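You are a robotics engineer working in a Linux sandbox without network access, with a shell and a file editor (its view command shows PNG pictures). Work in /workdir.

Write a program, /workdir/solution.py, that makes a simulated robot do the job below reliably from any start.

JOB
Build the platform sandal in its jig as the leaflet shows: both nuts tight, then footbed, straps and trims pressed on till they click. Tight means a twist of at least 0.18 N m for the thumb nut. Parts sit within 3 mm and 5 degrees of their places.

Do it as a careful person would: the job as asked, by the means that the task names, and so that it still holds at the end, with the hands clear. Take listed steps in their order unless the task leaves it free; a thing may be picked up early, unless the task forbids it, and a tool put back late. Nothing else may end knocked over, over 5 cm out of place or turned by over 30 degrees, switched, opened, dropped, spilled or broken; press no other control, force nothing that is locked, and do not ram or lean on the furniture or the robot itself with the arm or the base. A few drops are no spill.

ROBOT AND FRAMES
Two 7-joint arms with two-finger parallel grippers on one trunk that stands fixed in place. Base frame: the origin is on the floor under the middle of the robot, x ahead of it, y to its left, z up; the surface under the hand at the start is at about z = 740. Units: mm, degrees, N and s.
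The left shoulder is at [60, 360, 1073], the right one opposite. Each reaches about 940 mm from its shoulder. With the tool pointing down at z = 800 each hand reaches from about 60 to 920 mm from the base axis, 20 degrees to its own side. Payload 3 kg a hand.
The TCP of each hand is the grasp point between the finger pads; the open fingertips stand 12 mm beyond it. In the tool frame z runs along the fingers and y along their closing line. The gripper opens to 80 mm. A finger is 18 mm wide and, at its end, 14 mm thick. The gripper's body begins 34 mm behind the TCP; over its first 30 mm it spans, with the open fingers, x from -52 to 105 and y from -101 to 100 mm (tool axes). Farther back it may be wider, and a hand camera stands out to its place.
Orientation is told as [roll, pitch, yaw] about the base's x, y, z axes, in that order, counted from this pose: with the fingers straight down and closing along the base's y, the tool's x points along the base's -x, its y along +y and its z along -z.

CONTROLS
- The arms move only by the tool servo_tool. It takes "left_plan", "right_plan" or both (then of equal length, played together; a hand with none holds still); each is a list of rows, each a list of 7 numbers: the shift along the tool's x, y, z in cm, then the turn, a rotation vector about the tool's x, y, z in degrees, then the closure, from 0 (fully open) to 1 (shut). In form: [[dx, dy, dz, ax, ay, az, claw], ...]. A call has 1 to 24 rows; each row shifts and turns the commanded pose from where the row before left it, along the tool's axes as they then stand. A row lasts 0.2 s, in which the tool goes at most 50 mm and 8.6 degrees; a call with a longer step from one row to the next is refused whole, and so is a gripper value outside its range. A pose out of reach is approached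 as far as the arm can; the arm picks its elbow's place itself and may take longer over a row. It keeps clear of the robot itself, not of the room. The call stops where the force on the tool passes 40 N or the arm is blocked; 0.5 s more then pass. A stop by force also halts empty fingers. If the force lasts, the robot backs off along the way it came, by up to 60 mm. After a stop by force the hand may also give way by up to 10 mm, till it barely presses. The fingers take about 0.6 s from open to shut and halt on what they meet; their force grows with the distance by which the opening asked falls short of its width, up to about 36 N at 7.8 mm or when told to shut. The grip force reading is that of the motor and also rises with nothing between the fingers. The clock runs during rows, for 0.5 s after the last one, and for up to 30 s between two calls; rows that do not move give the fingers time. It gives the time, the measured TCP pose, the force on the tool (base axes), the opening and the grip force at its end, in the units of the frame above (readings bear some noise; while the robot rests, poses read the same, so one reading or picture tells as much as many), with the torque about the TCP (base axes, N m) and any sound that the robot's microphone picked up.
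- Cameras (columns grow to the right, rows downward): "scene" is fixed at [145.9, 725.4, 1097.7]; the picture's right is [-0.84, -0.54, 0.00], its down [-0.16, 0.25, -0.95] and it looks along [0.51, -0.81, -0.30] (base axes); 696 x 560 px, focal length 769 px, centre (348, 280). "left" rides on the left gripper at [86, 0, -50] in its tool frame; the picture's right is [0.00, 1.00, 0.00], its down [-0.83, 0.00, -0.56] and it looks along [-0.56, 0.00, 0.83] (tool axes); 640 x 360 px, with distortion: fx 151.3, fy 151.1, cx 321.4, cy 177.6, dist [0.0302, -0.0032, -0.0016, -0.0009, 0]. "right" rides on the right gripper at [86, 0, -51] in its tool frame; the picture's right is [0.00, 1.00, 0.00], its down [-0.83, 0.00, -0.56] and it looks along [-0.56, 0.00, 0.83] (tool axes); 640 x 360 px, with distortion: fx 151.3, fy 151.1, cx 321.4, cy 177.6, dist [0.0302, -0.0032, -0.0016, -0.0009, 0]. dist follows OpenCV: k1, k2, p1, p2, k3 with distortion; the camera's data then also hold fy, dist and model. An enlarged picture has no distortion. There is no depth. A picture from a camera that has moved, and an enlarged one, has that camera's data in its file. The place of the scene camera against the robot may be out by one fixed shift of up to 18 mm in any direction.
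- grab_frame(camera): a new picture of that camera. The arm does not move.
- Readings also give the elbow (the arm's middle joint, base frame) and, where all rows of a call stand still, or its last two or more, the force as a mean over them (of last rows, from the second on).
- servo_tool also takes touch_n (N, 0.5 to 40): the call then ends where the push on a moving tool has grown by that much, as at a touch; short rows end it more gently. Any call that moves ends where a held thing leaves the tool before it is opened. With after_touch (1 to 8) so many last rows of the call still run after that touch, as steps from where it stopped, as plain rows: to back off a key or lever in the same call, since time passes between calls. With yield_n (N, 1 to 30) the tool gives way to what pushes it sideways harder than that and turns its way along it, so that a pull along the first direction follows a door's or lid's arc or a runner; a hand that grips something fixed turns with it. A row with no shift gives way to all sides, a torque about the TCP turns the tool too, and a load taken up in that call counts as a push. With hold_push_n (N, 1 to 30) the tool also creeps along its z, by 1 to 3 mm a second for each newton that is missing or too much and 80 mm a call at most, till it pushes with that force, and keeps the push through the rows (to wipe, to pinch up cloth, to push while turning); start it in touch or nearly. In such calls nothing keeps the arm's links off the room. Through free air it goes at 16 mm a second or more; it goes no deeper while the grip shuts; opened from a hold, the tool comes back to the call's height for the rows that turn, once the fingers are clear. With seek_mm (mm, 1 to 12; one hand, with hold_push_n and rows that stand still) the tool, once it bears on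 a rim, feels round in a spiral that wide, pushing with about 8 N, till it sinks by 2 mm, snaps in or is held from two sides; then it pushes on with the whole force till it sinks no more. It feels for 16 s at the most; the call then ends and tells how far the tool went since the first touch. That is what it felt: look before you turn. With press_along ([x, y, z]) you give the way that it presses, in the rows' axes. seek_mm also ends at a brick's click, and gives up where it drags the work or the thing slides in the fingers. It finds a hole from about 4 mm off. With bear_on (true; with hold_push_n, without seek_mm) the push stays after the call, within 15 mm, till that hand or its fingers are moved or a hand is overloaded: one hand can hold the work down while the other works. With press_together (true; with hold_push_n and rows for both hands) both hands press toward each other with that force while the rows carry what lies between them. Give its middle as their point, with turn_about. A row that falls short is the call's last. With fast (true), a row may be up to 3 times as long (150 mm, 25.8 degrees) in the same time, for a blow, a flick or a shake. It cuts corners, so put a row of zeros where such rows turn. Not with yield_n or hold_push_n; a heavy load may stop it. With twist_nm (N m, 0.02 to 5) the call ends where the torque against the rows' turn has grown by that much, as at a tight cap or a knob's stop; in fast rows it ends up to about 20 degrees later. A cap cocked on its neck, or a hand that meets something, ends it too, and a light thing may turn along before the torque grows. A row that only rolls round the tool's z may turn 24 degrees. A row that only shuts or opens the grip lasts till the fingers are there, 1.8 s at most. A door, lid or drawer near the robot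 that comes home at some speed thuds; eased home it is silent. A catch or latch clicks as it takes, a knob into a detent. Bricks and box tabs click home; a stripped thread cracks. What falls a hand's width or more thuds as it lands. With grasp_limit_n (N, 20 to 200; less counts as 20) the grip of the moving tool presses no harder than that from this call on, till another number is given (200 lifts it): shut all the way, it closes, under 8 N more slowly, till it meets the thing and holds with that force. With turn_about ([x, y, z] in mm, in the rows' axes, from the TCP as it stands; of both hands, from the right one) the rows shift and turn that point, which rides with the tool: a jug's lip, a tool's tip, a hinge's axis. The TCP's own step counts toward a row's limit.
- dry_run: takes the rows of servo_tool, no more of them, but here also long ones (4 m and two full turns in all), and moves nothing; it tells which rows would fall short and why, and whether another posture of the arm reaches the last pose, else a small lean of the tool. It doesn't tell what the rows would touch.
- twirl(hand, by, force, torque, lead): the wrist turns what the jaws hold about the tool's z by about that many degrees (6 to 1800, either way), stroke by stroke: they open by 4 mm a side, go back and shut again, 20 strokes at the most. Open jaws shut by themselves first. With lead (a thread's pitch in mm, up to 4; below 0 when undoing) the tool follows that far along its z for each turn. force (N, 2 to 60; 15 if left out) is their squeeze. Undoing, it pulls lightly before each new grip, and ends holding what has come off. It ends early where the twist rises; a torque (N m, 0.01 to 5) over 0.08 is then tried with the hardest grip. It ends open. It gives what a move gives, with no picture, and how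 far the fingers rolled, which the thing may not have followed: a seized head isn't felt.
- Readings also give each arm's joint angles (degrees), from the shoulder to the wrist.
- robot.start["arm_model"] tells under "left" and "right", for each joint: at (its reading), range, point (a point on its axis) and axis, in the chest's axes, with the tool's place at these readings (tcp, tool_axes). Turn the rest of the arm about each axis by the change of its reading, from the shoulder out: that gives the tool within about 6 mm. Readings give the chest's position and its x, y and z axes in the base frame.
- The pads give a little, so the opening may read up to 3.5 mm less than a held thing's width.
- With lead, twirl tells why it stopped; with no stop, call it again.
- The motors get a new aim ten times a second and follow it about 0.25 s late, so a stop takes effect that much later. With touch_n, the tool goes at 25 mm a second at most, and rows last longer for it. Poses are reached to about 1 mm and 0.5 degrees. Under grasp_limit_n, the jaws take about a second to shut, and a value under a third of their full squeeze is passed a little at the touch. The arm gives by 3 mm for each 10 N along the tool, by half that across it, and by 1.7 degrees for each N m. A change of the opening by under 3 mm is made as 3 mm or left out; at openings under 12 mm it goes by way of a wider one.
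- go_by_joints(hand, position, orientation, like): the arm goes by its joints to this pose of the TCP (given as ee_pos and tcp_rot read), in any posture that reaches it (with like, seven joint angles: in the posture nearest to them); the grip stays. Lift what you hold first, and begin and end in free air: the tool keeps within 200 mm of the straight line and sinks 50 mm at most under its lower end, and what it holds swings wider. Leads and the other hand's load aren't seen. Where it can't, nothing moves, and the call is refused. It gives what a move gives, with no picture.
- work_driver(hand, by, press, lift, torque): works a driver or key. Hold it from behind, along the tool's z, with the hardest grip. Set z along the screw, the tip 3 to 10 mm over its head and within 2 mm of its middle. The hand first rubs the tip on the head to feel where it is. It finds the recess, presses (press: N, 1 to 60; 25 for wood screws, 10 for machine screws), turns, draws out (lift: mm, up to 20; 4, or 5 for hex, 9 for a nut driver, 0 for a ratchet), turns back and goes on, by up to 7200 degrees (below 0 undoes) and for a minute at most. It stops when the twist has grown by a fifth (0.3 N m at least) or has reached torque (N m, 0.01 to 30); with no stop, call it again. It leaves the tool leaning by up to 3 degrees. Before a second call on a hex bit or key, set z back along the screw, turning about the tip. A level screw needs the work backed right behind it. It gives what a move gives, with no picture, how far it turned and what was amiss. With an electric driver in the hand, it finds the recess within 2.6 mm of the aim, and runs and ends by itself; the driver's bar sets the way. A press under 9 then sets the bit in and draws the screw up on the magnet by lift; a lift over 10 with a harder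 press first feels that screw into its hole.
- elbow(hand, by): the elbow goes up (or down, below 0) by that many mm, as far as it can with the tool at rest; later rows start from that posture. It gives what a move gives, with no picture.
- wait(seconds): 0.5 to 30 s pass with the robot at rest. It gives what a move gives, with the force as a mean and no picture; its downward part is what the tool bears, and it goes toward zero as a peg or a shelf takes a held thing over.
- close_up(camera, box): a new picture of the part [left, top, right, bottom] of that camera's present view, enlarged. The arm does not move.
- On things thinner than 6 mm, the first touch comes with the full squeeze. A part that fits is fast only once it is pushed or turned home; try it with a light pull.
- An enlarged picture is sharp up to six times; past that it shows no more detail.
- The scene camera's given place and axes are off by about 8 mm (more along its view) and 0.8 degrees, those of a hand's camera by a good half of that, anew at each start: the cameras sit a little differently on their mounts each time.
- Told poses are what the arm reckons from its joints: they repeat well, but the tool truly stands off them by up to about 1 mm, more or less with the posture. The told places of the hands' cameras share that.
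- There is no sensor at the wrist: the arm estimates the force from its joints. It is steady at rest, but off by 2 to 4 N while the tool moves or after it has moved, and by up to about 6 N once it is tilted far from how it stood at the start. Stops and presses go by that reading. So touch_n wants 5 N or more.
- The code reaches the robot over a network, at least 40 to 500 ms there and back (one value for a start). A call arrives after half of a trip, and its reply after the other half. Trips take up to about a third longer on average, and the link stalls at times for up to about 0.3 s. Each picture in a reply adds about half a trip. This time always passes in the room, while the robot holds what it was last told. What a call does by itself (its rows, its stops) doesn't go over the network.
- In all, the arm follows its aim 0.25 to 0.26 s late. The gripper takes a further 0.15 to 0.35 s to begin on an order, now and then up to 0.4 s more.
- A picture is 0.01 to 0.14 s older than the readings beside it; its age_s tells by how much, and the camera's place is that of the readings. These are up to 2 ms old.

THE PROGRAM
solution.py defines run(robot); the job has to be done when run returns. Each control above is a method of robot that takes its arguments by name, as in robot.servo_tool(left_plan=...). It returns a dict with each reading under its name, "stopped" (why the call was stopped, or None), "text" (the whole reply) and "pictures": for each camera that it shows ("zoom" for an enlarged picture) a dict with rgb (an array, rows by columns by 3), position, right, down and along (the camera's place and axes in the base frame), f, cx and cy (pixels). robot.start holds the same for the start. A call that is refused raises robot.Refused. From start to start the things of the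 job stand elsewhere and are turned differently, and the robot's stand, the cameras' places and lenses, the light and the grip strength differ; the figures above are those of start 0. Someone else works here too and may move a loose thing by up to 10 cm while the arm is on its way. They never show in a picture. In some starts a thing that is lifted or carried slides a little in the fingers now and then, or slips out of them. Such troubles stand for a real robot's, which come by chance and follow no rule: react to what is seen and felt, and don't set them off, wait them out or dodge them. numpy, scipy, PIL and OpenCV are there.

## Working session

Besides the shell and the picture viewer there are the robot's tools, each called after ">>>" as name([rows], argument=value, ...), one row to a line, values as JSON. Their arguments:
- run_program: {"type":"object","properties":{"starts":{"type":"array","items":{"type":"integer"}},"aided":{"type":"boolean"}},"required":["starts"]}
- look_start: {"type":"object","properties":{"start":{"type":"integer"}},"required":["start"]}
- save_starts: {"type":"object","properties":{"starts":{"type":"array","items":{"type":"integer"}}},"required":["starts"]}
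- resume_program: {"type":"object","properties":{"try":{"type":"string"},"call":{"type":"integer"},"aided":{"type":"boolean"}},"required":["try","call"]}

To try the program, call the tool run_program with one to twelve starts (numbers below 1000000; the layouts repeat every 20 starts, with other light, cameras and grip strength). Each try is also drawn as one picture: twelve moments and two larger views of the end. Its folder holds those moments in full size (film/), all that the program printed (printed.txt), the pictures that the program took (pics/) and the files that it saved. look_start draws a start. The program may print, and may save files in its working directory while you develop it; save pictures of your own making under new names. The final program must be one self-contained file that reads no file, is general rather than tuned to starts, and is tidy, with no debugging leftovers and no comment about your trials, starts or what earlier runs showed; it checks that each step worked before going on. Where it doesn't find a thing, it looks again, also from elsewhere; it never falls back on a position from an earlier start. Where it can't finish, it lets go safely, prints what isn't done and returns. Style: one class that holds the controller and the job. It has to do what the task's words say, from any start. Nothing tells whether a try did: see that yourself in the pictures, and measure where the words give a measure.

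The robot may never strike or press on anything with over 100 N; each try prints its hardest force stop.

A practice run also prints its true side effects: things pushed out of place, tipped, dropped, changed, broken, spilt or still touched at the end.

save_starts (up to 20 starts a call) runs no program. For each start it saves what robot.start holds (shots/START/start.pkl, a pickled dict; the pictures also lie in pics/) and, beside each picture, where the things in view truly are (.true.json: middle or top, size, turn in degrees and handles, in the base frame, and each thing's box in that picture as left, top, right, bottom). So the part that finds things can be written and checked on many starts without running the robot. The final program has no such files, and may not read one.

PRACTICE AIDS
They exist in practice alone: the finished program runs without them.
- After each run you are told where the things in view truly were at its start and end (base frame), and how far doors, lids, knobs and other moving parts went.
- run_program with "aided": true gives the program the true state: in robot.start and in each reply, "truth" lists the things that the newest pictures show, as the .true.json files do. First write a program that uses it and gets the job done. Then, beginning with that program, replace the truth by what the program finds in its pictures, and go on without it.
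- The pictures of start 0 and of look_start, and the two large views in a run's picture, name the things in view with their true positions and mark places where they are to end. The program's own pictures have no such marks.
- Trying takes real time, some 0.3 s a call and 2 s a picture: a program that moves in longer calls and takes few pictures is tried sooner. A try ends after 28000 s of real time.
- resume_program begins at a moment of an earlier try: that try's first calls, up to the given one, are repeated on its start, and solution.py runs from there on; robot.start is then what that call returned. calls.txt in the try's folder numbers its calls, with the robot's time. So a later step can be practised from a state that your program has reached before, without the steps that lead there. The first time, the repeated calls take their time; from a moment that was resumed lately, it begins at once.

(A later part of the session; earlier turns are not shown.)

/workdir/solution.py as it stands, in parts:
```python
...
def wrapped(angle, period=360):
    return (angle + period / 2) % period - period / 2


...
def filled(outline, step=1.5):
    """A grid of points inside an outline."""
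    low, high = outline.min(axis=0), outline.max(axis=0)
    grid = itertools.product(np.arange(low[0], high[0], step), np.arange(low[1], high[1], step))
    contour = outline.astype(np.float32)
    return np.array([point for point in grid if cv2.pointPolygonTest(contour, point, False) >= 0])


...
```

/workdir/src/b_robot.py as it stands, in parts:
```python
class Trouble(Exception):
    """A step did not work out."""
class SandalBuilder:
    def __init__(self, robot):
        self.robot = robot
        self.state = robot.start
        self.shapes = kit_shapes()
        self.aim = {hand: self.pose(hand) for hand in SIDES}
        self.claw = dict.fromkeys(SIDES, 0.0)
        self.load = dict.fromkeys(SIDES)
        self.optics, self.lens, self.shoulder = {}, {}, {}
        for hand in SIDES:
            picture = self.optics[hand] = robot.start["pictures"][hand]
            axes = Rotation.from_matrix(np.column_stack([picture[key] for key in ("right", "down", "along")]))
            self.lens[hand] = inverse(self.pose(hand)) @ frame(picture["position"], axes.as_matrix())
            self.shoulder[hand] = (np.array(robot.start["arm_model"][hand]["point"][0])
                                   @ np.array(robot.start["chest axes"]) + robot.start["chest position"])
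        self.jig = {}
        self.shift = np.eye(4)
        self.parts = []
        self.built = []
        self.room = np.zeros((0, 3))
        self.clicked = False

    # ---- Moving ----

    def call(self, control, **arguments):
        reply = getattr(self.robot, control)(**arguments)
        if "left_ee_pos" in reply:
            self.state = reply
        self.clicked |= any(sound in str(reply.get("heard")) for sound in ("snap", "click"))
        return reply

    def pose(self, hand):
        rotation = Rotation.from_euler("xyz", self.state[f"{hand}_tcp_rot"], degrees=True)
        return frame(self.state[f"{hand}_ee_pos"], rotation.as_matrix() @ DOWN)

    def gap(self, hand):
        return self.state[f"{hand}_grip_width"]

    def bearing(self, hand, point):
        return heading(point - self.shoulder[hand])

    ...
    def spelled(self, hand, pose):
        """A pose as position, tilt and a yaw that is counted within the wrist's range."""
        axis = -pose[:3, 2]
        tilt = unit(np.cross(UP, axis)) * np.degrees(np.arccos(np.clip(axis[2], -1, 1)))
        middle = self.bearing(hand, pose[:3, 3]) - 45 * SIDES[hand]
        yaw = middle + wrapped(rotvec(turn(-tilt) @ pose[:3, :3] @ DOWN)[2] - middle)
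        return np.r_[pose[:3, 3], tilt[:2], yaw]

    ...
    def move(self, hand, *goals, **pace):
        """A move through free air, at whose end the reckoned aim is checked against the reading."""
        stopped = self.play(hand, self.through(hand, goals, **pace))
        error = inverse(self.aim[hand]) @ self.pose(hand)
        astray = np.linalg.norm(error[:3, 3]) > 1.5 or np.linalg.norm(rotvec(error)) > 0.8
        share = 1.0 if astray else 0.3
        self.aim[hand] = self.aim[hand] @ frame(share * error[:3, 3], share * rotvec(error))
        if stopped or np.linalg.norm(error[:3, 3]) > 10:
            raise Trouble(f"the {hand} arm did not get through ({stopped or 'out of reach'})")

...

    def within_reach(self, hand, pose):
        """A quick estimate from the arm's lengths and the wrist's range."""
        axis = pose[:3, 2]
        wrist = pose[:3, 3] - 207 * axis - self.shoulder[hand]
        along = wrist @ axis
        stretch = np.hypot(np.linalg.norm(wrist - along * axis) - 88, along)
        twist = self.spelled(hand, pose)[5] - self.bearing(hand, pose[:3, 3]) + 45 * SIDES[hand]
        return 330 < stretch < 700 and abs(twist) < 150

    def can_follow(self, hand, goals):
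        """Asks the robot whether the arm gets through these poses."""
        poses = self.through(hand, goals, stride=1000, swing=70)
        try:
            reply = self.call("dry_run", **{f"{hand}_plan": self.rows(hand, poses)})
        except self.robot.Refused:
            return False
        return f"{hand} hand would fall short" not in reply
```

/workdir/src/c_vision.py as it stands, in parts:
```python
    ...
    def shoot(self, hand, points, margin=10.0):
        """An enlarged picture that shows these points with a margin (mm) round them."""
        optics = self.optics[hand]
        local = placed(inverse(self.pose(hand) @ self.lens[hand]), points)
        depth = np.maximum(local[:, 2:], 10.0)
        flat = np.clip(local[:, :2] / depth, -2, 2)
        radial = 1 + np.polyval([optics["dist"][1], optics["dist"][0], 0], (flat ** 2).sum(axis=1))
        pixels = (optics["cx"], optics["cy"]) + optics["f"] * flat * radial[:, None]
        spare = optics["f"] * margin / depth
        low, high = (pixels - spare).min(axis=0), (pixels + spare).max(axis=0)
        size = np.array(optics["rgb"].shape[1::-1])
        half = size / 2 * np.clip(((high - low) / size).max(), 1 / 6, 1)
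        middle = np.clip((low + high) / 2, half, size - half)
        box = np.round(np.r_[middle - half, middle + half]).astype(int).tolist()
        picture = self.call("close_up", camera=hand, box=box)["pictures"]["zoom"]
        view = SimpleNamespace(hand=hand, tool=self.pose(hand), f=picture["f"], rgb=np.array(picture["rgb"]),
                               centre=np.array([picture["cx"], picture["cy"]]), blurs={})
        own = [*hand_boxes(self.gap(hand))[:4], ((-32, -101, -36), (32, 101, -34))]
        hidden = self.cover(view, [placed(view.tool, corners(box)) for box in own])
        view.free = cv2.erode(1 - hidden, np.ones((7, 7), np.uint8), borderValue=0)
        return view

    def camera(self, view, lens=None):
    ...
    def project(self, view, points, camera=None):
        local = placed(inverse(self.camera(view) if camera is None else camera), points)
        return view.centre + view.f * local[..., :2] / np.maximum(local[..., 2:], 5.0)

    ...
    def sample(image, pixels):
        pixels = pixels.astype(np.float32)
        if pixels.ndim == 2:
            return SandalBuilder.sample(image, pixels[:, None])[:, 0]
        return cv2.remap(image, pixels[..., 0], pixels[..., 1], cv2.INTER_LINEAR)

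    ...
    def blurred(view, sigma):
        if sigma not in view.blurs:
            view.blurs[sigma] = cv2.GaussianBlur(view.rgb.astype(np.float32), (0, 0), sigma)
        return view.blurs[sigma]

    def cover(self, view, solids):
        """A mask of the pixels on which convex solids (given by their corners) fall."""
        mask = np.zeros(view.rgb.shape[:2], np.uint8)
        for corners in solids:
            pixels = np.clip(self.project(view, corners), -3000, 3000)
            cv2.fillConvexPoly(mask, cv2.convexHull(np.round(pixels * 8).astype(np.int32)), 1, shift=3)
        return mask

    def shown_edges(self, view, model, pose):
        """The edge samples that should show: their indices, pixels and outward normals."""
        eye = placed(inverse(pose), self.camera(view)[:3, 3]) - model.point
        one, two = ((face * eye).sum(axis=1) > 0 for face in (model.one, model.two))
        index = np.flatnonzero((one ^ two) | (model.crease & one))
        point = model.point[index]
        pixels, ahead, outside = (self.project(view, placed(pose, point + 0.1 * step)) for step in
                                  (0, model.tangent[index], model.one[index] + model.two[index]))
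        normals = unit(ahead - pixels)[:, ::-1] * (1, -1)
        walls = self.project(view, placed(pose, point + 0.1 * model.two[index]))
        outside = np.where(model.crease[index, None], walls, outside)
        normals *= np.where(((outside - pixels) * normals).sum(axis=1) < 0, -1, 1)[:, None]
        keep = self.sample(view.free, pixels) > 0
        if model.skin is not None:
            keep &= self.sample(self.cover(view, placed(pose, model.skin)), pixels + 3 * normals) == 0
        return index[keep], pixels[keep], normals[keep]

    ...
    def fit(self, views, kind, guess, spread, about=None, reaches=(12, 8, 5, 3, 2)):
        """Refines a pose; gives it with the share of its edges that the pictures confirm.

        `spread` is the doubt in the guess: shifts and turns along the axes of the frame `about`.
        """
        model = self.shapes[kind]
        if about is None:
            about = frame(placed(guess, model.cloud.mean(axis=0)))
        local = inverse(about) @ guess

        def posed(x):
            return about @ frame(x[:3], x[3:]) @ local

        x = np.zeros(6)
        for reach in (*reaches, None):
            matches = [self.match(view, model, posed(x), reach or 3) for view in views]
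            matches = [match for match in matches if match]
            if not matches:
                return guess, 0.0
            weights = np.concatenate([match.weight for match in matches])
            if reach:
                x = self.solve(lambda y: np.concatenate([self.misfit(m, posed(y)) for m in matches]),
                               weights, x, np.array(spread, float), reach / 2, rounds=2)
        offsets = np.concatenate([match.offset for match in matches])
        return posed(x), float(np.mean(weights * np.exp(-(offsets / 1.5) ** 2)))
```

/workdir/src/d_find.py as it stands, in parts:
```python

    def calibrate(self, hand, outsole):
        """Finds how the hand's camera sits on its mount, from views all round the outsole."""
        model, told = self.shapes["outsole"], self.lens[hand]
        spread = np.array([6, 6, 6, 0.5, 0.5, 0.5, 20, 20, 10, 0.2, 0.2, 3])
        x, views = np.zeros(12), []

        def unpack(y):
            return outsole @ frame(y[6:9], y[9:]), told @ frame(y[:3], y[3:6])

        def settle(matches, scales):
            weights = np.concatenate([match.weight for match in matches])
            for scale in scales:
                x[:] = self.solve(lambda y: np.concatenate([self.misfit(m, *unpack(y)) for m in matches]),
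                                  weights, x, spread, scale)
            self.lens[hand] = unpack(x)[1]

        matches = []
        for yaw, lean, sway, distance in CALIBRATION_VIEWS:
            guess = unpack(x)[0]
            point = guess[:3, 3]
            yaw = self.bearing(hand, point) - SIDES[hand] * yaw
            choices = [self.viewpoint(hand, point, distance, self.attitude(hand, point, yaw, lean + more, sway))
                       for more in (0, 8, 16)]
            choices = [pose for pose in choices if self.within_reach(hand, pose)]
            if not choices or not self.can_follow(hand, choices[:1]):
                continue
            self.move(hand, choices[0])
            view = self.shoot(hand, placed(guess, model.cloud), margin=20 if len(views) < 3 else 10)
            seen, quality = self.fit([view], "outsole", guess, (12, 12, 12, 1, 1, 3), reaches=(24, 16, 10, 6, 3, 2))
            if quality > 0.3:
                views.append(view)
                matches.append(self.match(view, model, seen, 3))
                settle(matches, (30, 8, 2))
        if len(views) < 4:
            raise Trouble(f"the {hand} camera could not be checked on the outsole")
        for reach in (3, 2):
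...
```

```bash
cd /workdir && cat > src/a_shapes.py <<'E'
"""Builds the platform sandal of the leaflet with two arms and their hand cameras.

Units are mm, degrees and N.  A pose is a 4 x 4 matrix in the base frame.  A part's own frame has
its origin in the middle of its underside and z up; a sole's x points to its toe.
"""
import itertools
from types import SimpleNamespace

import cv2
import numpy as np
from scipy import ndimage
from scipy.interpolate import CubicSpline
from scipy.spatial.transform import Rotation

# The kit.
SOLE_HALF = [(-112, 0), (-110.4, 10), (-104.7, 20), (-96, 27.1), (-84, 30.9), (-72, 31), (-54, 29.4),
             (-30, 28), (-6, 29.7), (12, 32.6), (30, 37), (45, 40.2), (60, 41.1), (78, 39.2),
             (90, 34.7), (102, 24.9), (108.3, 15.5), (112, 0)]
OUTSOLE, LAYER, FOOTBED, NUT = 8.0, 12.0, 16.0, 10.0        # thicknesses
STUDS, STUD_TOP, PITCH = (22.0, -82.0), 78.0, 1.25
STRAPS = {      # where its slots lie, the height to hold it at, and half of its middle line
    "toe strap": SimpleNamespace(slot=60.0, hold=23.5, half=[
        (33.5, 0), (33.5, 8.3), (33, 17.9), (30.4, 29.4), (23.3, 40.3), (11.9, 46.7), (0, 48.3)]),
    "instep strap": SimpleNamespace(slot=-30.0, hold=50.0, half=[
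        (21, 0), (21, 7.8), (22.5, 26.1), (25.5, 46.1), (24.9, 60.1), (16, 70.9), (0, 74.5)])}
SOLES = ("outsole", "blue layer", "yellow layer", "footbed")
BOARD_X, BOARD_Y, BOARD = (-450, 450), (-75, 225), 10.0     # round the outsole, in its axes

# The leaflet's steps: a part, how it is fixed, and the x and z of its seat on the outsole.
STEPS = [("blue layer", "stack", 0, 8), ("yellow layer", "stack", 0, 20), ("blue layer", "stack", 0, 32),
         ("yellow layer", "stack", 0, 44), ("blue layer", "stack", 0, 56),
         ("nut", "screw", 22, 68), ("nut", "screw", -82, 68), ("footbed", "click", 0, 68),
         ("toe strap", "click", 60, 75.5), ("instep strap", "click", -30, 75.5),
         ("daisy", "click", 60, 127.5), ("button", "click", -30, 153.5)]

# Colour cues: weights of log red, green and blue that fall from a part to its surroundings.
BLUE, YELLOW, RED, DARK, LIGHT, ANY = np.array([
    (-0.8, 0, 0.8), (0.2, 0.8, -1), (1, -1, 0), (-0.3, -0.3, -0.3), (0.3, 0.3, 0.3), (0, 0, 0)])
# What a part's middle looks like: for each cue, the values at which the part is ruled out and likely.
COLOURS = {"outsole": [(DARK, 0.3, 0.6)], "blue layer": [(BLUE, 0.2, 0.5)], "yellow layer": [(YELLOW, 0.3, 0.6)],
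           "footbed": [(BLUE, 0.3, 0.1), (YELLOW, 0.6, 0.35), (DARK, 0.9, 0.6)],
           "nut": [(YELLOW, 0.05, 0.3)], "button": [(YELLOW, 0.1, 0.4)], "daisy": [(YELLOW, 0.1, 0.4)]}
# How a strap can rest (a rotation vector), and after what turn it then looks the same again.
STRAP_RESTS = (((0, 90, 0), 360), ((0, 0, 0), 180), ((95, 0, 0), 360), ((135, 0, 0), 360))

# The robot.  A box is its low and its high corner; those of the palm are in the tool frame.
SIDES = {"left": 1, "right": -1}
PALM = [((-32, -101, -100), (32, 101, -34)), ((-52, -24, -100), (-32, 24, -46)),
        ((32, -10, -100), (90, 10, -65)), ((72, -18, -100), (116, 18, -41)), ((-70, -101, -260), (90, 101, -100))]
TIP = 12.0          # how far the fingers reach beyond the tool's point
TABLE = 740.0
# Yaw, lean, sway and distance of the views in which a hand's camera is checked.
CALIBRATION_VIEWS = ((170, 22, 0, 280), (175, 40, -15, 180), (130, 5, 18, 200), (85, 25, -20, 170),
                     (45, 5, 15, 250), (-5, 5, -10, 180), (-60, 20, 0, 210))
# The spots over which a hand surveys its half of the board; each new survey takes the next pair.
SURVEY_SPOTS = (((290, 70), (50, 70)), ((330, 10), (110, -20)), ((380, 110), (150, 130)))

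UP = np.array([0.0, 0.0, 1.0])
DOWN = np.diag([-1.0, 1.0, -1.0])


def turn(vector):
    """The rotation matrix of a rotation vector in degrees."""
    return Rotation.from_rotvec(vector, degrees=True).as_matrix()


def rotvec(matrix):
    return Rotation.from_matrix(matrix[:3, :3]).as_rotvec(degrees=True)


def frame(shift=(0, 0, 0), rotation=(0, 0, 0)):
    """A pose from a position and a rotation vector or matrix."""
    pose = np.eye(4)
    pose[:3, :3] = turn(rotation) if np.ndim(rotation) == 1 else rotation
    pose[:3, 3] = shift
    return pose


def inverse(pose):
    return frame(-pose[:3, :3].T @ pose[:3, 3], pose[:3, :3].T)


def placed(pose, points):
    return np.asarray(points, float) @ pose[:3, :3].T + pose[:3, 3]


def raised(pose, height):
    return frame(pose[:3, 3] + height * UP, pose[:3, :3])


def backed(tool, distance):
    return frame(tool[:3, 3] - distance * tool[:3, 2], tool[:3, :3])


def apart(a, b):
    """The distance and the angle between two poses."""
    return np.linalg.norm(a[:3, 3] - b[:3, 3]), np.linalg.norm(rotvec(inverse(a) @ b))


def slant(pose):
    """The angle between a pose's z axis and the vertical."""
    return np.degrees(np.arccos(min(abs(pose[2, 2]), 1.0)))


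def unit(vectors):
    return vectors / np.maximum(np.linalg.norm(vectors, axis=-1, keepdims=True), 1e-9)


def heading(vector):
    return np.degrees(np.arctan2(vector[1], vector[0]))


def corners(box):
    return np.array(list(itertools.product(*np.transpose(box))), float)


def hand_boxes(gap):
    """The hand with its fingers `gap` apart."""
    fingers = [np.sort([(-wide, side * gap / 2, back), (wide, side * (gap / 2 + thick), front)], axis=0)
               for side in (1, -1) for wide, thick, back, front in ((9, 14, -10, TIP), (11, 30, -34, -10))]
    return np.array(fingers + PALM, float)


def spaced(line, step):
    """Evenly spaced points along an open polyline."""
    way = np.r_[0, np.cumsum(np.linalg.norm(np.diff(line, axis=0), axis=1))]
    at = np.linspace(0, way[-1], int(way[-1] / step) + 2)
    return np.column_stack([np.interp(at, way, column) for column in line.T])


def smooth(knots, step, ends="not-a-knot"):
    """Evenly spaced points on the spline through the knots."""
    way = np.r_[0, np.cumsum(np.linalg.norm(np.diff(knots, axis=0), axis=1))]
    return spaced(CubicSpline(way, knots, bc_type=ends)(np.linspace(0, way[-1], 600)), step)


def ring(radius, count=24, x=0.0):
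    angle = np.linspace(0, 2 * np.pi, count, endpoint=False)
    return np.column_stack([x + radius * np.cos(angle), radius * np.sin(angle)])


def oblong(x0, x1, y0, y1):
    return np.array([(x0, y0), (x1, y0), (x1, y1), (x0, y1)], float)


def grid(x, y, cell):
    return np.dstack(np.meshgrid(np.arange(*x, cell), np.arange(*y, cell), indexing="ij"))


def at_height(points, z):
    return np.concatenate([points, np.broadcast_to(z, points.shape[:-1])[..., None]], axis=-1)


def prism(outline, low, high, cue, step=2.0, top=None, axes=np.eye(3)):
    """Samples of the edges of an upright prism over an anticlockwise outline.

    A sample has a point, a tangent, the normals of its two faces and a colour cue.  It shows where
    just one of the faces is in sight; a crease (the upper rim, if `top` gives its cue) shows always.
    """
    ahead = np.roll(outline, -1, axis=0)
    tangents = at_height(unit(ahead - outline), 0)
    walls = np.cross(tangents, UP)
    rows = []
    for a, b, tangent, wall, before in zip(outline, ahead, tangents, walls, np.roll(walls, 1, axis=0)):
        count = max(1, round(np.linalg.norm(b - a) / step))
        for point in a + (b - a) * (np.arange(count)[:, None] + 0.5) / count:
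            rows.append([[*point, high], tangent, UP, wall, cue if top is None else top, top is not None])
            if low < high:
                rows.append([[*point, low], tangent, -UP, wall, cue, False])
        for z in np.arange(low + step / 2, high, step):
            rows.append([[*a, z], UP, before, wall, cue, False])
    point, tangent, one, two, cues, crease = (np.array(column) for column in zip(*rows))
    return dict(point=point @ axes, tangent=tangent @ axes, one=one @ axes, two=two @ axes, cue=cues,
                crease=crease)


def opening(outline, z, cue):
    """The rim of a hole or slot."""
    return prism(outline[::-1], z, z, cue, 1.0, top=cue)


def shape(pieces, cloud, period, **more):
    """A part: its edges, a cloud of points on it, and the turn after which it fits its seat again."""
    edges = {key: np.concatenate([piece[key] for piece in pieces]) for key in pieces[0]}
    box = np.array([cloud.min(axis=0), cloud.max(axis=0)])
    return SimpleNamespace(**edges, cloud=cloud, box=box, middle=box.mean(axis=0), period=period, **more)


def flat_shape(pieces, outline, face, period):
    size = np.abs(outline).max()
    spots = grid((-size, size), (-size, size), 4.0).reshape(-1, 2)
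    inside = spots[[cv2.pointPolygonTest(outline.astype(np.float32), spot, False) > 0 for spot in spots]]
    cloud = np.vstack([at_height(inside, face), at_height(outline, face), at_height(outline, 0)])
    return shape(pieces, cloud, period, outline=outline, size=size, face=face, skin=None)


def strap_shape(half):
    """An arch 25 wide (x) and 3 thick, with a tab at each foot and a stud on its crown."""
    half = np.array(half, float)
    line = smooth(np.vstack([half[1:], half[-2:0:-1] * (-1, 1)]), 2.5, ((1, (0, 1)), (1, (0, -1))))
    normal = unit(np.gradient(line, axis=0))[:, ::-1] * (1, -1)
    axes = np.array([(0, 1, 0), (0, 0, 1), (1, 0, 0)], float)
    outer, inner, crown = line + 1.5 * normal, line - 1.5 * normal, half[-1, 1]
    pieces = [prism(np.vstack([outer, inner[::-1]]), -12.5, 12.5, RED, axes=axes),
              prism(ring(8.3), crown + 3.7, crown + 3.7, -RED, top=-RED)]
    cells = [(np.array([outer[i], outer[i + 1], inner[i + 1], inner[i]]), 12.5) for i in range(len(line) - 1)]
    for foot in (half[0, 0], -half[0, 0]):
        tab = oblong(foot - 1.5, foot + 1.5, 0, half[1, 1])
        pieces.append(prism(tab, -10, 10, RED, 1.0, axes=axes))
        cells.append((tab, 10))
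    skin = np.array([np.vstack([at_height(cell, -w), at_height(cell, w)]) @ axes for cell, w in cells])
    outside = spaced(np.vstack([(outer[0, 0], 0), outer, (outer[-1, 0], 0)]), 3.0)
    cloud = np.vstack([at_height(outside, w) @ axes for w in np.linspace(-12.5, 12.5, 5)]
                      + [at_height(inner, w) @ axes for w in (-12.5, 12.5)] + [at_height(ring(3, 6), crown + 9)])
    return shape(pieces, cloud, 180, skin=skin, line=at_height(line, 0) @ axes, normal=at_height(normal, 0) @ axes)


def kit_shapes():
    half = np.array(SOLE_HALF, float)
    sole = smooth(np.vstack([half * (1, -1), half[-2::-1]]), 3.0, "periodic")[:-1]
    holes = [opening(ring(4.6, 28, x), LAYER, ANY) for x in STUDS]
    slots = [opening(oblong(s.slot - 10.6, s.slot + 10.6, y - 2.4, y + 2.4), FOOTBED, LIGHT)
             for s in STRAPS.values() for y in (s.half[0][0], -s.half[0][0])]
    petal = smooth(np.array([(12, -5), (15.6, -4.4), (18.2, -2.2), (18.9, 0), (18.2, 2.2), (15.6, 4.4), (12, 5)]), 1.5)
    petals = np.vstack([petal[:-1] @ turn([0, 0, angle])[:2, :2].T for angle in range(0, 360, 45)])
    nut, button = ring(13, 12), ring(11)
    return {
        "outsole": flat_shape([prism(sole, 0, OUTSOLE, DARK, 3)], sole, OUTSOLE, 360),
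        "blue layer": flat_shape([prism(sole, 0, LAYER, BLUE, 3), *holes], sole, LAYER, 360),
        "yellow layer": flat_shape([prism(sole, 0, LAYER, YELLOW, 3), *holes], sole, LAYER, 360),
        "footbed": flat_shape([prism(sole, 0, FOOTBED, RED, 3, top=ANY), *slots], sole, FOOTBED, 360),
        "nut": flat_shape([prism(nut, 0, NUT, YELLOW, 1, top=ANY), opening(ring(4.3), NUT, LIGHT)], nut, NUT, 30),
        "daisy": flat_shape([prism(petals, 7.9, 12.8, ANY, 1.5, top=ANY), prism(ring(6), 12.8, 15, YELLOW, 1.5)],
                            petals, 12.8, 45),
        "button": flat_shape([prism(button, 0.5, 10.5, YELLOW, 1.4)], button, 10.5, 45),
        **{kind: strap_shape(strap.half) for kind, strap in STRAPS.items()}}


def grip(point, closing, approach, width, spare=12.0, final=False):
    """A way to hold a part: the tool's pose in the part's frame, and whether it will do for fitting it."""
    rotation = np.column_stack([np.cross(closing, approach), closing, approach])
    return SimpleNamespace(pose=frame(point, rotation), width=width, gap=min(width + spare, 80.0), final=final)


def flat_grips(kind, model):
    """Across a sole's waist or round a small part, with the fingertips just off the ground."""
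    sole = kind in SOLES
    lift = {"daisy": 3.5, "footbed": 3.0}.get(kind, 1.7)
    grips = []
    for x, yaw, pitch in itertools.product((-30, -22, -38) if sole else (0,),
                                           range(0, 360, 180 if sole else model.period), (0, 15, -15, 30, -30)):
        closing = turn([0, 0, yaw])[:, 1 if sole else 0]
        approach = turn(pitch * closing) @ -UP
        point = (x, 0, lift - TIP * approach[2] + 9 * np.linalg.norm(approach[:2]))
        grips.append(grip(point, closing, approach, *((57, 17) if sole else (2 * model.size, 12)), final=not pitch))
    return grips


def strap_grips(kind, model):
    """Across both legs; and, only to move the strap, by its wall or across its band."""
    x, y, _ = np.eye(3)
    grips = []
    for side in (1, -1):
        for angle, way in itertools.product((0, 15, 30, 40, 45, 50, 60, 75, 90, 105, 120), (1, -1)):
            approach = turn(way * angle * y) @ -UP
            grips.append(grip(STRAPS[kind].hold * UP - 5.5 * approach, side * y, approach, 2 * model.box[1, 1],
                              final=angle <= 50))
        for point, normal in zip(model.line[3:-3:4], model.normal[3:-3:4]):
            for angle in (0, 20, -20, 35, -35):
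                grips.append(grip(point, side * x, turn(angle * x) @ -normal, 25))
                for approach in (turn(angle * normal) @ x, turn(angle * normal) @ -x) if abs(point[1]) > 17 else ():
                    grips.append(grip(point - 5.5 * approach, side * normal, approach, 3, 13))
    return grips


def drag_grips(model):
    """Both fingertips on top of a sole."""
    grips = []
    for y, side, roll in itertools.product((0, 14, -14), (1, -1), (0, 12, -12, 24, -24)):
        closing = np.array([side, 0.0, 0.0])
        approach = turn(roll * closing) @ -UP
        point = np.array([5, y, model.face + 0.5 + 9 * abs(approach[1])]) - TIP * approach
        grips.append(grip(point, closing, approach, 60))
    return grips


E
python - <<'E'
s=open('/workdir/src/b_robot.py').read()
s=s.replace('''        self.aim = {hand: self.pose(hand) for hand in SIDES}
''','''        self.grips = {kind: (strap_grips if kind in STRAPS else flat_grips)(kind, model)
                      for kind, model in self.shapes.items()}
        self.bias = {hand: np.zeros(3) for hand in SIDES}       # brings both arms' readings into one frame
        self.aim = {hand: self.pose(hand) for hand in SIDES}    # the pose that the rows so far add up to
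''')
a=s.index("        self.jig = {}");b=s.index("    # ---- Moving")
s=s[:a]+'''        self.board = self.sandal = None
        self.room = np.zeros((0, 3))
        self.parts = []         # the loose parts
        self.built = []         # the fitted ones, with poses in the sandal's frame
        self.surveys = 0
        self.clicked = False

'''+s[b:]
s=s.replace('frame(self.state[f"{hand}_ee_pos"], rotation','frame(self.state[f"{hand}_ee_pos"] + self.bias[hand], rotation')
s=s.replace("np.linalg.norm(error[:3, 3]) > 1.5 or np.linalg.norm(rotvec(error)) > 0.8","XX")
s=s.replace('''        astray = XX
        share = 1.0 if astray else 0.3
''','''        distance, angle = apart(self.aim[hand], self.pose(hand))
        share = 1.0 if distance > 1.5 or angle > 0.8 else 0.3
''').replace("if stopped or np.linalg.norm(error[:3, 3]) > 10:","if stopped or distance > 10:")
s=s.replace("        yaw = middle + wrapped(rotvec(turn(-tilt) @ pose[:3, :3] @ DOWN)[2] - middle)\n        return np.r_[pose[:3, 3], tilt[:2], yaw]",
"        yaw = heading(turn(-tilt) @ -pose[:3, 0])\n        return np.r_[pose[:3, 3], tilt[:2], middle + (yaw - middle + 180) % 360 - 180]")
a=s.index("    def within_reach");b=s.index("    def can_follow")
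s=s[:a]+'''    def strain(self, hand, pose):
        """How near a pose is to the end of the arm's reach or the wrist's range; beyond 1 it is past it."""
        axis = pose[:3, 2]
        wrist = pose[:3, 3] - 207 * axis - self.shoulder[hand]
        along = wrist @ axis
        stretch = np.hypot(np.linalg.norm(wrist - along * axis) - 88, along)
        twist = self.spelled(hand, pose)[5] - self.bearing(hand, pose[:3, 3]) + 45 * SIDES[hand]
        return max(abs(stretch - 510) / 192, abs(twist) / 152)

'''+s[b:]
open('/workdir/src/b_robot.py','w').write(s)

s=open('/workdir/src/c_vision.py').read()
s=s.replace('''        half = size / 2 * np.clip(((high - low) / size).max(), 1 / 6, 1)
''','''        finest = max(optics["f"] / (3 * np.median(depth)), 1 / 6)      # three pixels to a mm will do
        half = size / 2 * min(max(*((high - low) / size), finest), 1)
''')
s=s.replace('''        own = [*hand_boxes(self.gap(hand))[:4], ((-32, -101, -36), (32, 101, -34))]
        hidden = self.cover(view, [placed(view.tool, corners(box)) for box in own])
        view.free = cv2.erode(1 - hidden, np.ones((7, 7), np.uint8), borderValue=0)
        return view
''','''        view.free = np.pad(np.ones(np.subtract(view.rgb.shape[:2], 8), np.uint8), 4)
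        own = [*hand_boxes(self.gap(hand))[:4], ((-32, -101, -36), (32, 101, -34))]
        self.blank(view, [placed(view.tool, corners(box)) for box in own])
        colours = np.log(view.rgb[::4, ::4][view.free[::4, ::4] > 0] + 12.0)
        colours = colours[colours.sum(axis=1) > np.percentile(colours.sum(axis=1), 30)]
        tint = np.ptp(colours, axis=1)
        view.grey = np.median(colours[tint <= np.percentile(tint, 25)], axis=0)
        return view

    def blank(self, view, solids):
        """Leaves what these solids hide out of the view."""
        view.free &= 1 - cv2.dilate(self.cover(view, solids), np.ones((7, 7), np.uint8))
''')
s=s.replace('''        for corners in solids:
            pixels = np.clip(self.project(view, corners), -3000, 3000)''','''        for solid in solids:
            pixels = np.clip(self.project(view, solid), -3000, 3000)''')
s=s.replace('''            keep &= self.sample(self.cover(view, placed(pose, model.skin)), pixels + 3 * normals) == 0
''','''            body = self.cover(view, placed(pose, model.skin))
            keep &= model.crease[index] | (self.sample(body, pixels + 3 * normals) == 0)
''')
s=s.replace("about = frame(placed(guess, model.cloud.mean(axis=0)))","about = frame(placed(guess, model.middle))")
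open('/workdir/src/c_vision.py','w').write(s)
E
rm src/d_scan.py; cat > src/e_scan.py <<'E'

    # ---- Finding parts ----

    def overhead(self, views, spots, height):
        """The views as from above, at a height over the spots: log colours, not a number where unseen."""
        pictures = []
        for view in views:
            pixels = self.project(view, spots + height * UP)
            colours = np.log(self.sample(self.blurred(view, 0.8), pixels) + 12) - view.grey
            pictures.append(np.where(self.sample(view.free, pixels)[..., None] > 0, colours, np.nan))
        return np.array(pictures, np.float32)

    @staticmethod
    def scan(maps, spots, marks, layers, yaws, count):
        """Slides and turns a template's marks over the maps; gives the best scores with their poses."""
        cell = spots[1, 0, 0] - spots[0, 0, 0]
        pad = int(np.linalg.norm(marks, axis=1).max() / cell) + 2
        rows, columns = maps.shape[1:]
        maps = np.pad(maps.astype(np.float32), ((0, 0), (pad, pad), (pad, pad)))
        best, best_yaw = np.zeros((2, rows, columns))
        for yaw in yaws:
            score = np.zeros((rows, columns), np.float32)
            offsets = np.round(marks @ turn([0, 0, yaw])[:2, :2].T / cell).astype(int) + pad
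            for layer, (i, j) in zip(layers(yaw), offsets):
                score += maps[layer, i:i + rows, j:j + columns]
            best_yaw[score > best] = yaw
            best = np.maximum(best, score)
        return best / len(marks), best_yaw

    @staticmethod
    def peaks(score, yaws, spots, count):
        width = int(20 / (spots[1, 0, 0] - spots[0, 0, 0]))
        tops = np.argwhere((score == ndimage.maximum_filter(score, width)) & (score > 0.25))
        tops = sorted(map(tuple, tops), key=lambda top: -score[top])[:count]
        return [(score[top], frame(spots[top], [0, 0, yaws[top]])) for top in tops]

    def flat_guesses(self, views, kind, spots, count):
        """Likely poses of a flat part, by the edges along its outline and the colour in its middle."""
        model, cell = self.shapes[kind], spots[1, 0, 0] - spots[0, 0, 0]
        pictures = self.overhead(views, spots, model.face)
        slopes = [(np.roll(pictures, -1, axis) - np.roll(pictures, 1, axis)) for axis in (1, 2)]
        along = [np.linalg.norm(np.cos(a) * slopes[0] + np.sin(a) * slopes[1], axis=-1)
                 for a in np.radians(np.arange(0, 180, 22.5))]
        maps = []
        for k in range(8):
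            edge = np.maximum(along[k] - along[k - 4], 0)
            edge = np.nansum(edge / (edge + 0.15), axis=0) / np.maximum(np.isfinite(edge).sum(axis=0), 1)
            maps.append((edge + ndimage.maximum_filter(edge, 3)) / 2)
        line = spaced(np.vstack([model.outline, model.outline[:1]]), max(model.size / 16, 2))
        marks, across = (line[1:] + line[:-1]) / 2, heading(np.diff(line, axis=0).T) + 90
        score, yaws = self.scan(np.array(maps), spots, marks, lambda yaw: np.round((across + yaw) / 22.5).astype(int) % 8,
                                np.arange(0, model.period, min(15, 150 * cell / model.size)))
        colour = np.ma.median(np.ma.masked_invalid(pictures), axis=0).filled(0)
        colour = cv2.GaussianBlur(colour, (0, 0), model.size / 6 / cell)
        for cue, low, high in COLOURS[kind]:
            score *= np.clip((colour @ cue - low) / (high - low), 0, 1)
        return self.peaks(score, yaws, spots, count)

    def strap_guesses(self, views, kind, spots, count):
        """Likely poses of a strap, by what is red in all views at each of several heights."""
        model, step = self.shapes[kind], 8.0
        red = np.array([np.fmin.reduce(self.overhead(views, spots, z) @ RED) for z in np.arange(4, 90, step)])
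        red = np.clip((np.nan_to_num(red) - 0.3) / 0.3, 0, 1)
        maps = np.concatenate([(red + ndimage.maximum_filter(red, (1, 3, 3))) / 2, 1 - red])
        line, normal = model.line[::3], model.normal[::3]
        band = np.vstack([line + (w, 0, 0) for w in (-8, 0, 8)])
        beside = np.vstack([line + 9 * normal, line - 9 * normal, line[[0, -1]] - 15 * UP])
        guesses = []
        for tilt, period in STRAP_RESTS:
            rest = self.resting(kind, turn(tilt))
            marks = placed(rest, np.vstack([band, beside]))
            layers = np.clip(marks[:, 2] // step, 0, len(red) - 1).astype(int)
            layers[len(band):] += len(red)
            score, yaws = self.scan(maps, spots, marks[:, :2], lambda _: layers, np.arange(0, period, 8))
            guesses += [(top, pose @ rest) for top, pose in self.peaks(score, yaws, spots, count) if top > 0.5]
        return guesses

    def guesses(self, views, kind, x, y, count):
        """The best guesses, with their scores, at poses of such a part in the ranges x and y."""
        small = kind not in SOLES and kind not in STRAPS
        border = np.array([-1, 1]) * (np.abs(self.shapes[kind].box - self.shapes[kind].middle).max() + 15)
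        spots = grid(x + border, y + border, 1.25 if small else 2.5)
        spots = at_height(spots, self.ground(spots) if small else self.level())
        found = (self.strap_guesses if kind in STRAPS else self.flat_guesses)(views, kind, spots, count)
        return sorted(found, key=lambda guess: -guess[0])

    def resting(self, kind, rotation):
        """The pose in which a part, so turned, rests on the origin."""
        model = self.shapes[kind]
        return frame(-np.r_[(rotation @ model.middle)[:2], (model.cloud @ rotation[2]).min()], rotation)

    def middle(self, part):
        return placed(part.pose, self.shapes[part.kind].middle)

    def settle(self, views, kind, guess):
        """A loose part as the views show it near the guess."""
        spread = (4, 4, 3, 8, 8, 8) if kind in STRAPS else (4, 4, 1, 1, 1, 8)
        pose, quality = self.fit(views, kind, guess, spread)
        return SimpleNamespace(kind=kind, pose=pose, quality=quality)

    def sightings(self, hand, views, kinds, x, y):
        """Scans the views for parts of these kinds, and checks each small guess in a closer picture."""
        found, closer = [], []
        for kind in dict.fromkeys(kinds):
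            count = kinds.count(kind) + 2
            for _, guess in self.guesses(views, kind, x, y, count)[:count + (kind in STRAPS)]:
                if kind in SOLES:
                    found.append(self.settle(views, kind, guess))
                    continue
                cloud = placed(guess, self.shapes[kind].cloud)
                view = next((view for view in closer if self.sample(view.free, self.project(view, cloud)).all()), None)
                if view is None:
                    view = self.shoot(hand, cloud, margin=35)
                    closer.append(view)
                found.append(self.settle([view, views[0]] if kind in STRAPS else [view], kind, guess))
        return found

    def survey(self):
        """Looks the board over with each hand for the parts that are still to be fitted."""
        kinds = [step[0] for step in STEPS[len(self.built):]]
        spots = SURVEY_SPOTS[self.surveys % len(SURVEY_SPOTS)]
        self.surveys += 1
        found = []
        for hand in SIDES:
            outward = np.sign(self.board[1, 0]) * SIDES[hand]
            views = []
            for x, y in spots:
                point = placed(self.board, (outward * x, y, 0))
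                self.look_from(hand, point, 330, [(-178 * SIDES[hand], lean) for lean in (22, 30, 38)])
                views.append(self.shoot(hand, point + corners([(-190, -250, 0), (200, 250, 0)]), margin=0))
                self.blank(views[-1], self.sandal_solids())
            ends = placed(self.board, [(-40 * outward, BOARD_Y[0] - 110, 0), (520 * outward, BOARD_Y[1] + 50, 0)])
            found += self.sightings(hand, views, kinds, *np.sort(ends, axis=0).T[:2])
        self.parts = []
        for part in sorted(found, key=lambda part: -part.quality):
            if part.quality > 0.35 and part.kind in kinds and not any(self.same_spot(part, other) for other in self.parts):
                self.parts.append(part)
                kinds.remove(part.kind)

    def same_spot(self, a, b):
        """Whether two sightings claim the same piece of the picture."""
        if (a.kind in SOLES) != (b.kind in SOLES) or (a.kind in STRAPS) != (b.kind in STRAPS):
            return False
        ours, theirs = (placed(part.pose, self.shapes[part.kind].cloud[::3]) for part in (a, b))
        nearest = np.linalg.norm(ours[:, None] - theirs, axis=2).min(axis=1)
        return np.mean(nearest < 6) > 0.35

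    def inspect(self, hand, part):
        """Brings a loose part's pose up to date from a close picture; tells whether it has stayed put."""
        view = self.shoot(hand, placed(part.pose, self.shapes[part.kind].cloud), margin=22)
        x, y = self.middle(part)[:2, None] + (-20, 20)
        guesses = [pose for _, pose in self.guesses([view], part.kind, x, y, 1)[:2]]
        kept, *others = (self.settle([view], part.kind, guess) for guess in [part.pose, *guesses])
        seen = max([kept, *(other for other in others if other.quality > kept.quality + 0.07)], key=lambda p: p.quality)
        if seen.quality < 0.35:
            raise Trouble(f"the {part.kind} is not where it was")
        shift = np.linalg.norm(placed(seen.pose, self.shapes[part.kind].cloud) - placed(part.pose, self.shapes[part.kind].cloud), axis=1)
        part.pose = seen.pose
        return shift.max() < 5
E
sed -i 's/def scan(maps, spots, marks, layers, yaws, count)/def scan(maps, spots, marks, layers, yaws)/' src/e_scan.py
python - <<'E'
s=open('/workdir/src/d_find.py').read()
s=s.replace("def settle(matches","def adjust(matches").replace("settle(","adjust(")
a=s.index("            choices = [self.viewpoint");b=s.index("            view = self.shoot(")
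s=s[:a]+'''            try:
                self.look_from(hand, point, distance, [(yaw, lean + more, sway) for more in (0, 8, 16)])
            except Trouble:
                continue
'''+s[b:]
s=s.replace('''

    def calibrate(''','''

    def calibrate(''') 
s='''
    # ---- Finding the jig ----

    def find_outsole(self):
        """Looks for the outsole from over the table, and from elsewhere if it isn't there."""
        for (x, y), hand in itertools.product(((600, 180), (750, 100), (450, 350)), SIDES):
            point = np.array([x, y * SIDES[hand], TABLE])
            self.look_from(hand, point, 380, [(-178 * SIDES[hand], lean) for lean in (22, 30, 38)])
            view = self.shoot(hand, point + corners([(-230, -350, 0), (230, 350, 0)]), margin=0)
            for _, guess in self.guesses([view], "outsole", x + np.array([-220, 220]), point[1] + np.array([-400, 400]), 2):
                pose, quality = self.fit([view], "outsole", guess, (10, 10, 10, 1, 1, 5))
                if quality > 0.5:
                    return frame([*pose[:2, 3], self.level()], [0, 0, heading(pose[:3, 0])])
        raise Trouble("the outsole was not found")

    def find_jig(self):
        """Finds the outsole in its jig, checks both cameras on it and maps what stands round it."""
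        self.board = self.sandal = self.find_outsole()
        seen = {hand: self.calibrate(hand, self.board) for hand in SIDES}
        mean = np.mean(list(seen.values()), axis=0)
        self.board = self.sandal = frame(mean[:3, 3], [0, 0, heading(mean[:3, 0])])
        for hand in SIDES:
            self.bias[hand] = mean[:3, 3] - seen[hand][:3, 3]
            self.aim[hand] = frame(self.bias[hand]) @ self.aim[hand]
        rim = oblong(*BOARD_X, *BOARD_Y)
        jig = self.shapes["outsole"].outline * (1.1, 1.35)
        x, z = grid((-225, 225), (-BOARD, 260), 6).reshape(-1, 2).T
        leaflet = np.column_stack([x, BOARD_Y[1] + 22 + (z + BOARD) / 2, z])
        y, z = grid((-160, 320), (-BOARD, 86), 7).reshape(-1, 2).T
        beyond = np.vstack([np.column_stack([np.full(len(y), BOARD_X[1] + 28), y, z]),
                            at_height(grid((BOARD_X[1] + 28, 640), (-160, 320), 14).reshape(-1, 2), 85)])
        self.room = placed(self.board, np.vstack([at_height(spaced(np.vstack([rim, rim[:1]]), 4), -2),
                                                  at_height(jig, 6), leaflet, beyond, beyond * (-1, 1, 1)]))
'''+s
open('/workdir/src/d_find.py','w').write(s)
E
```

```text
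(no output)
```

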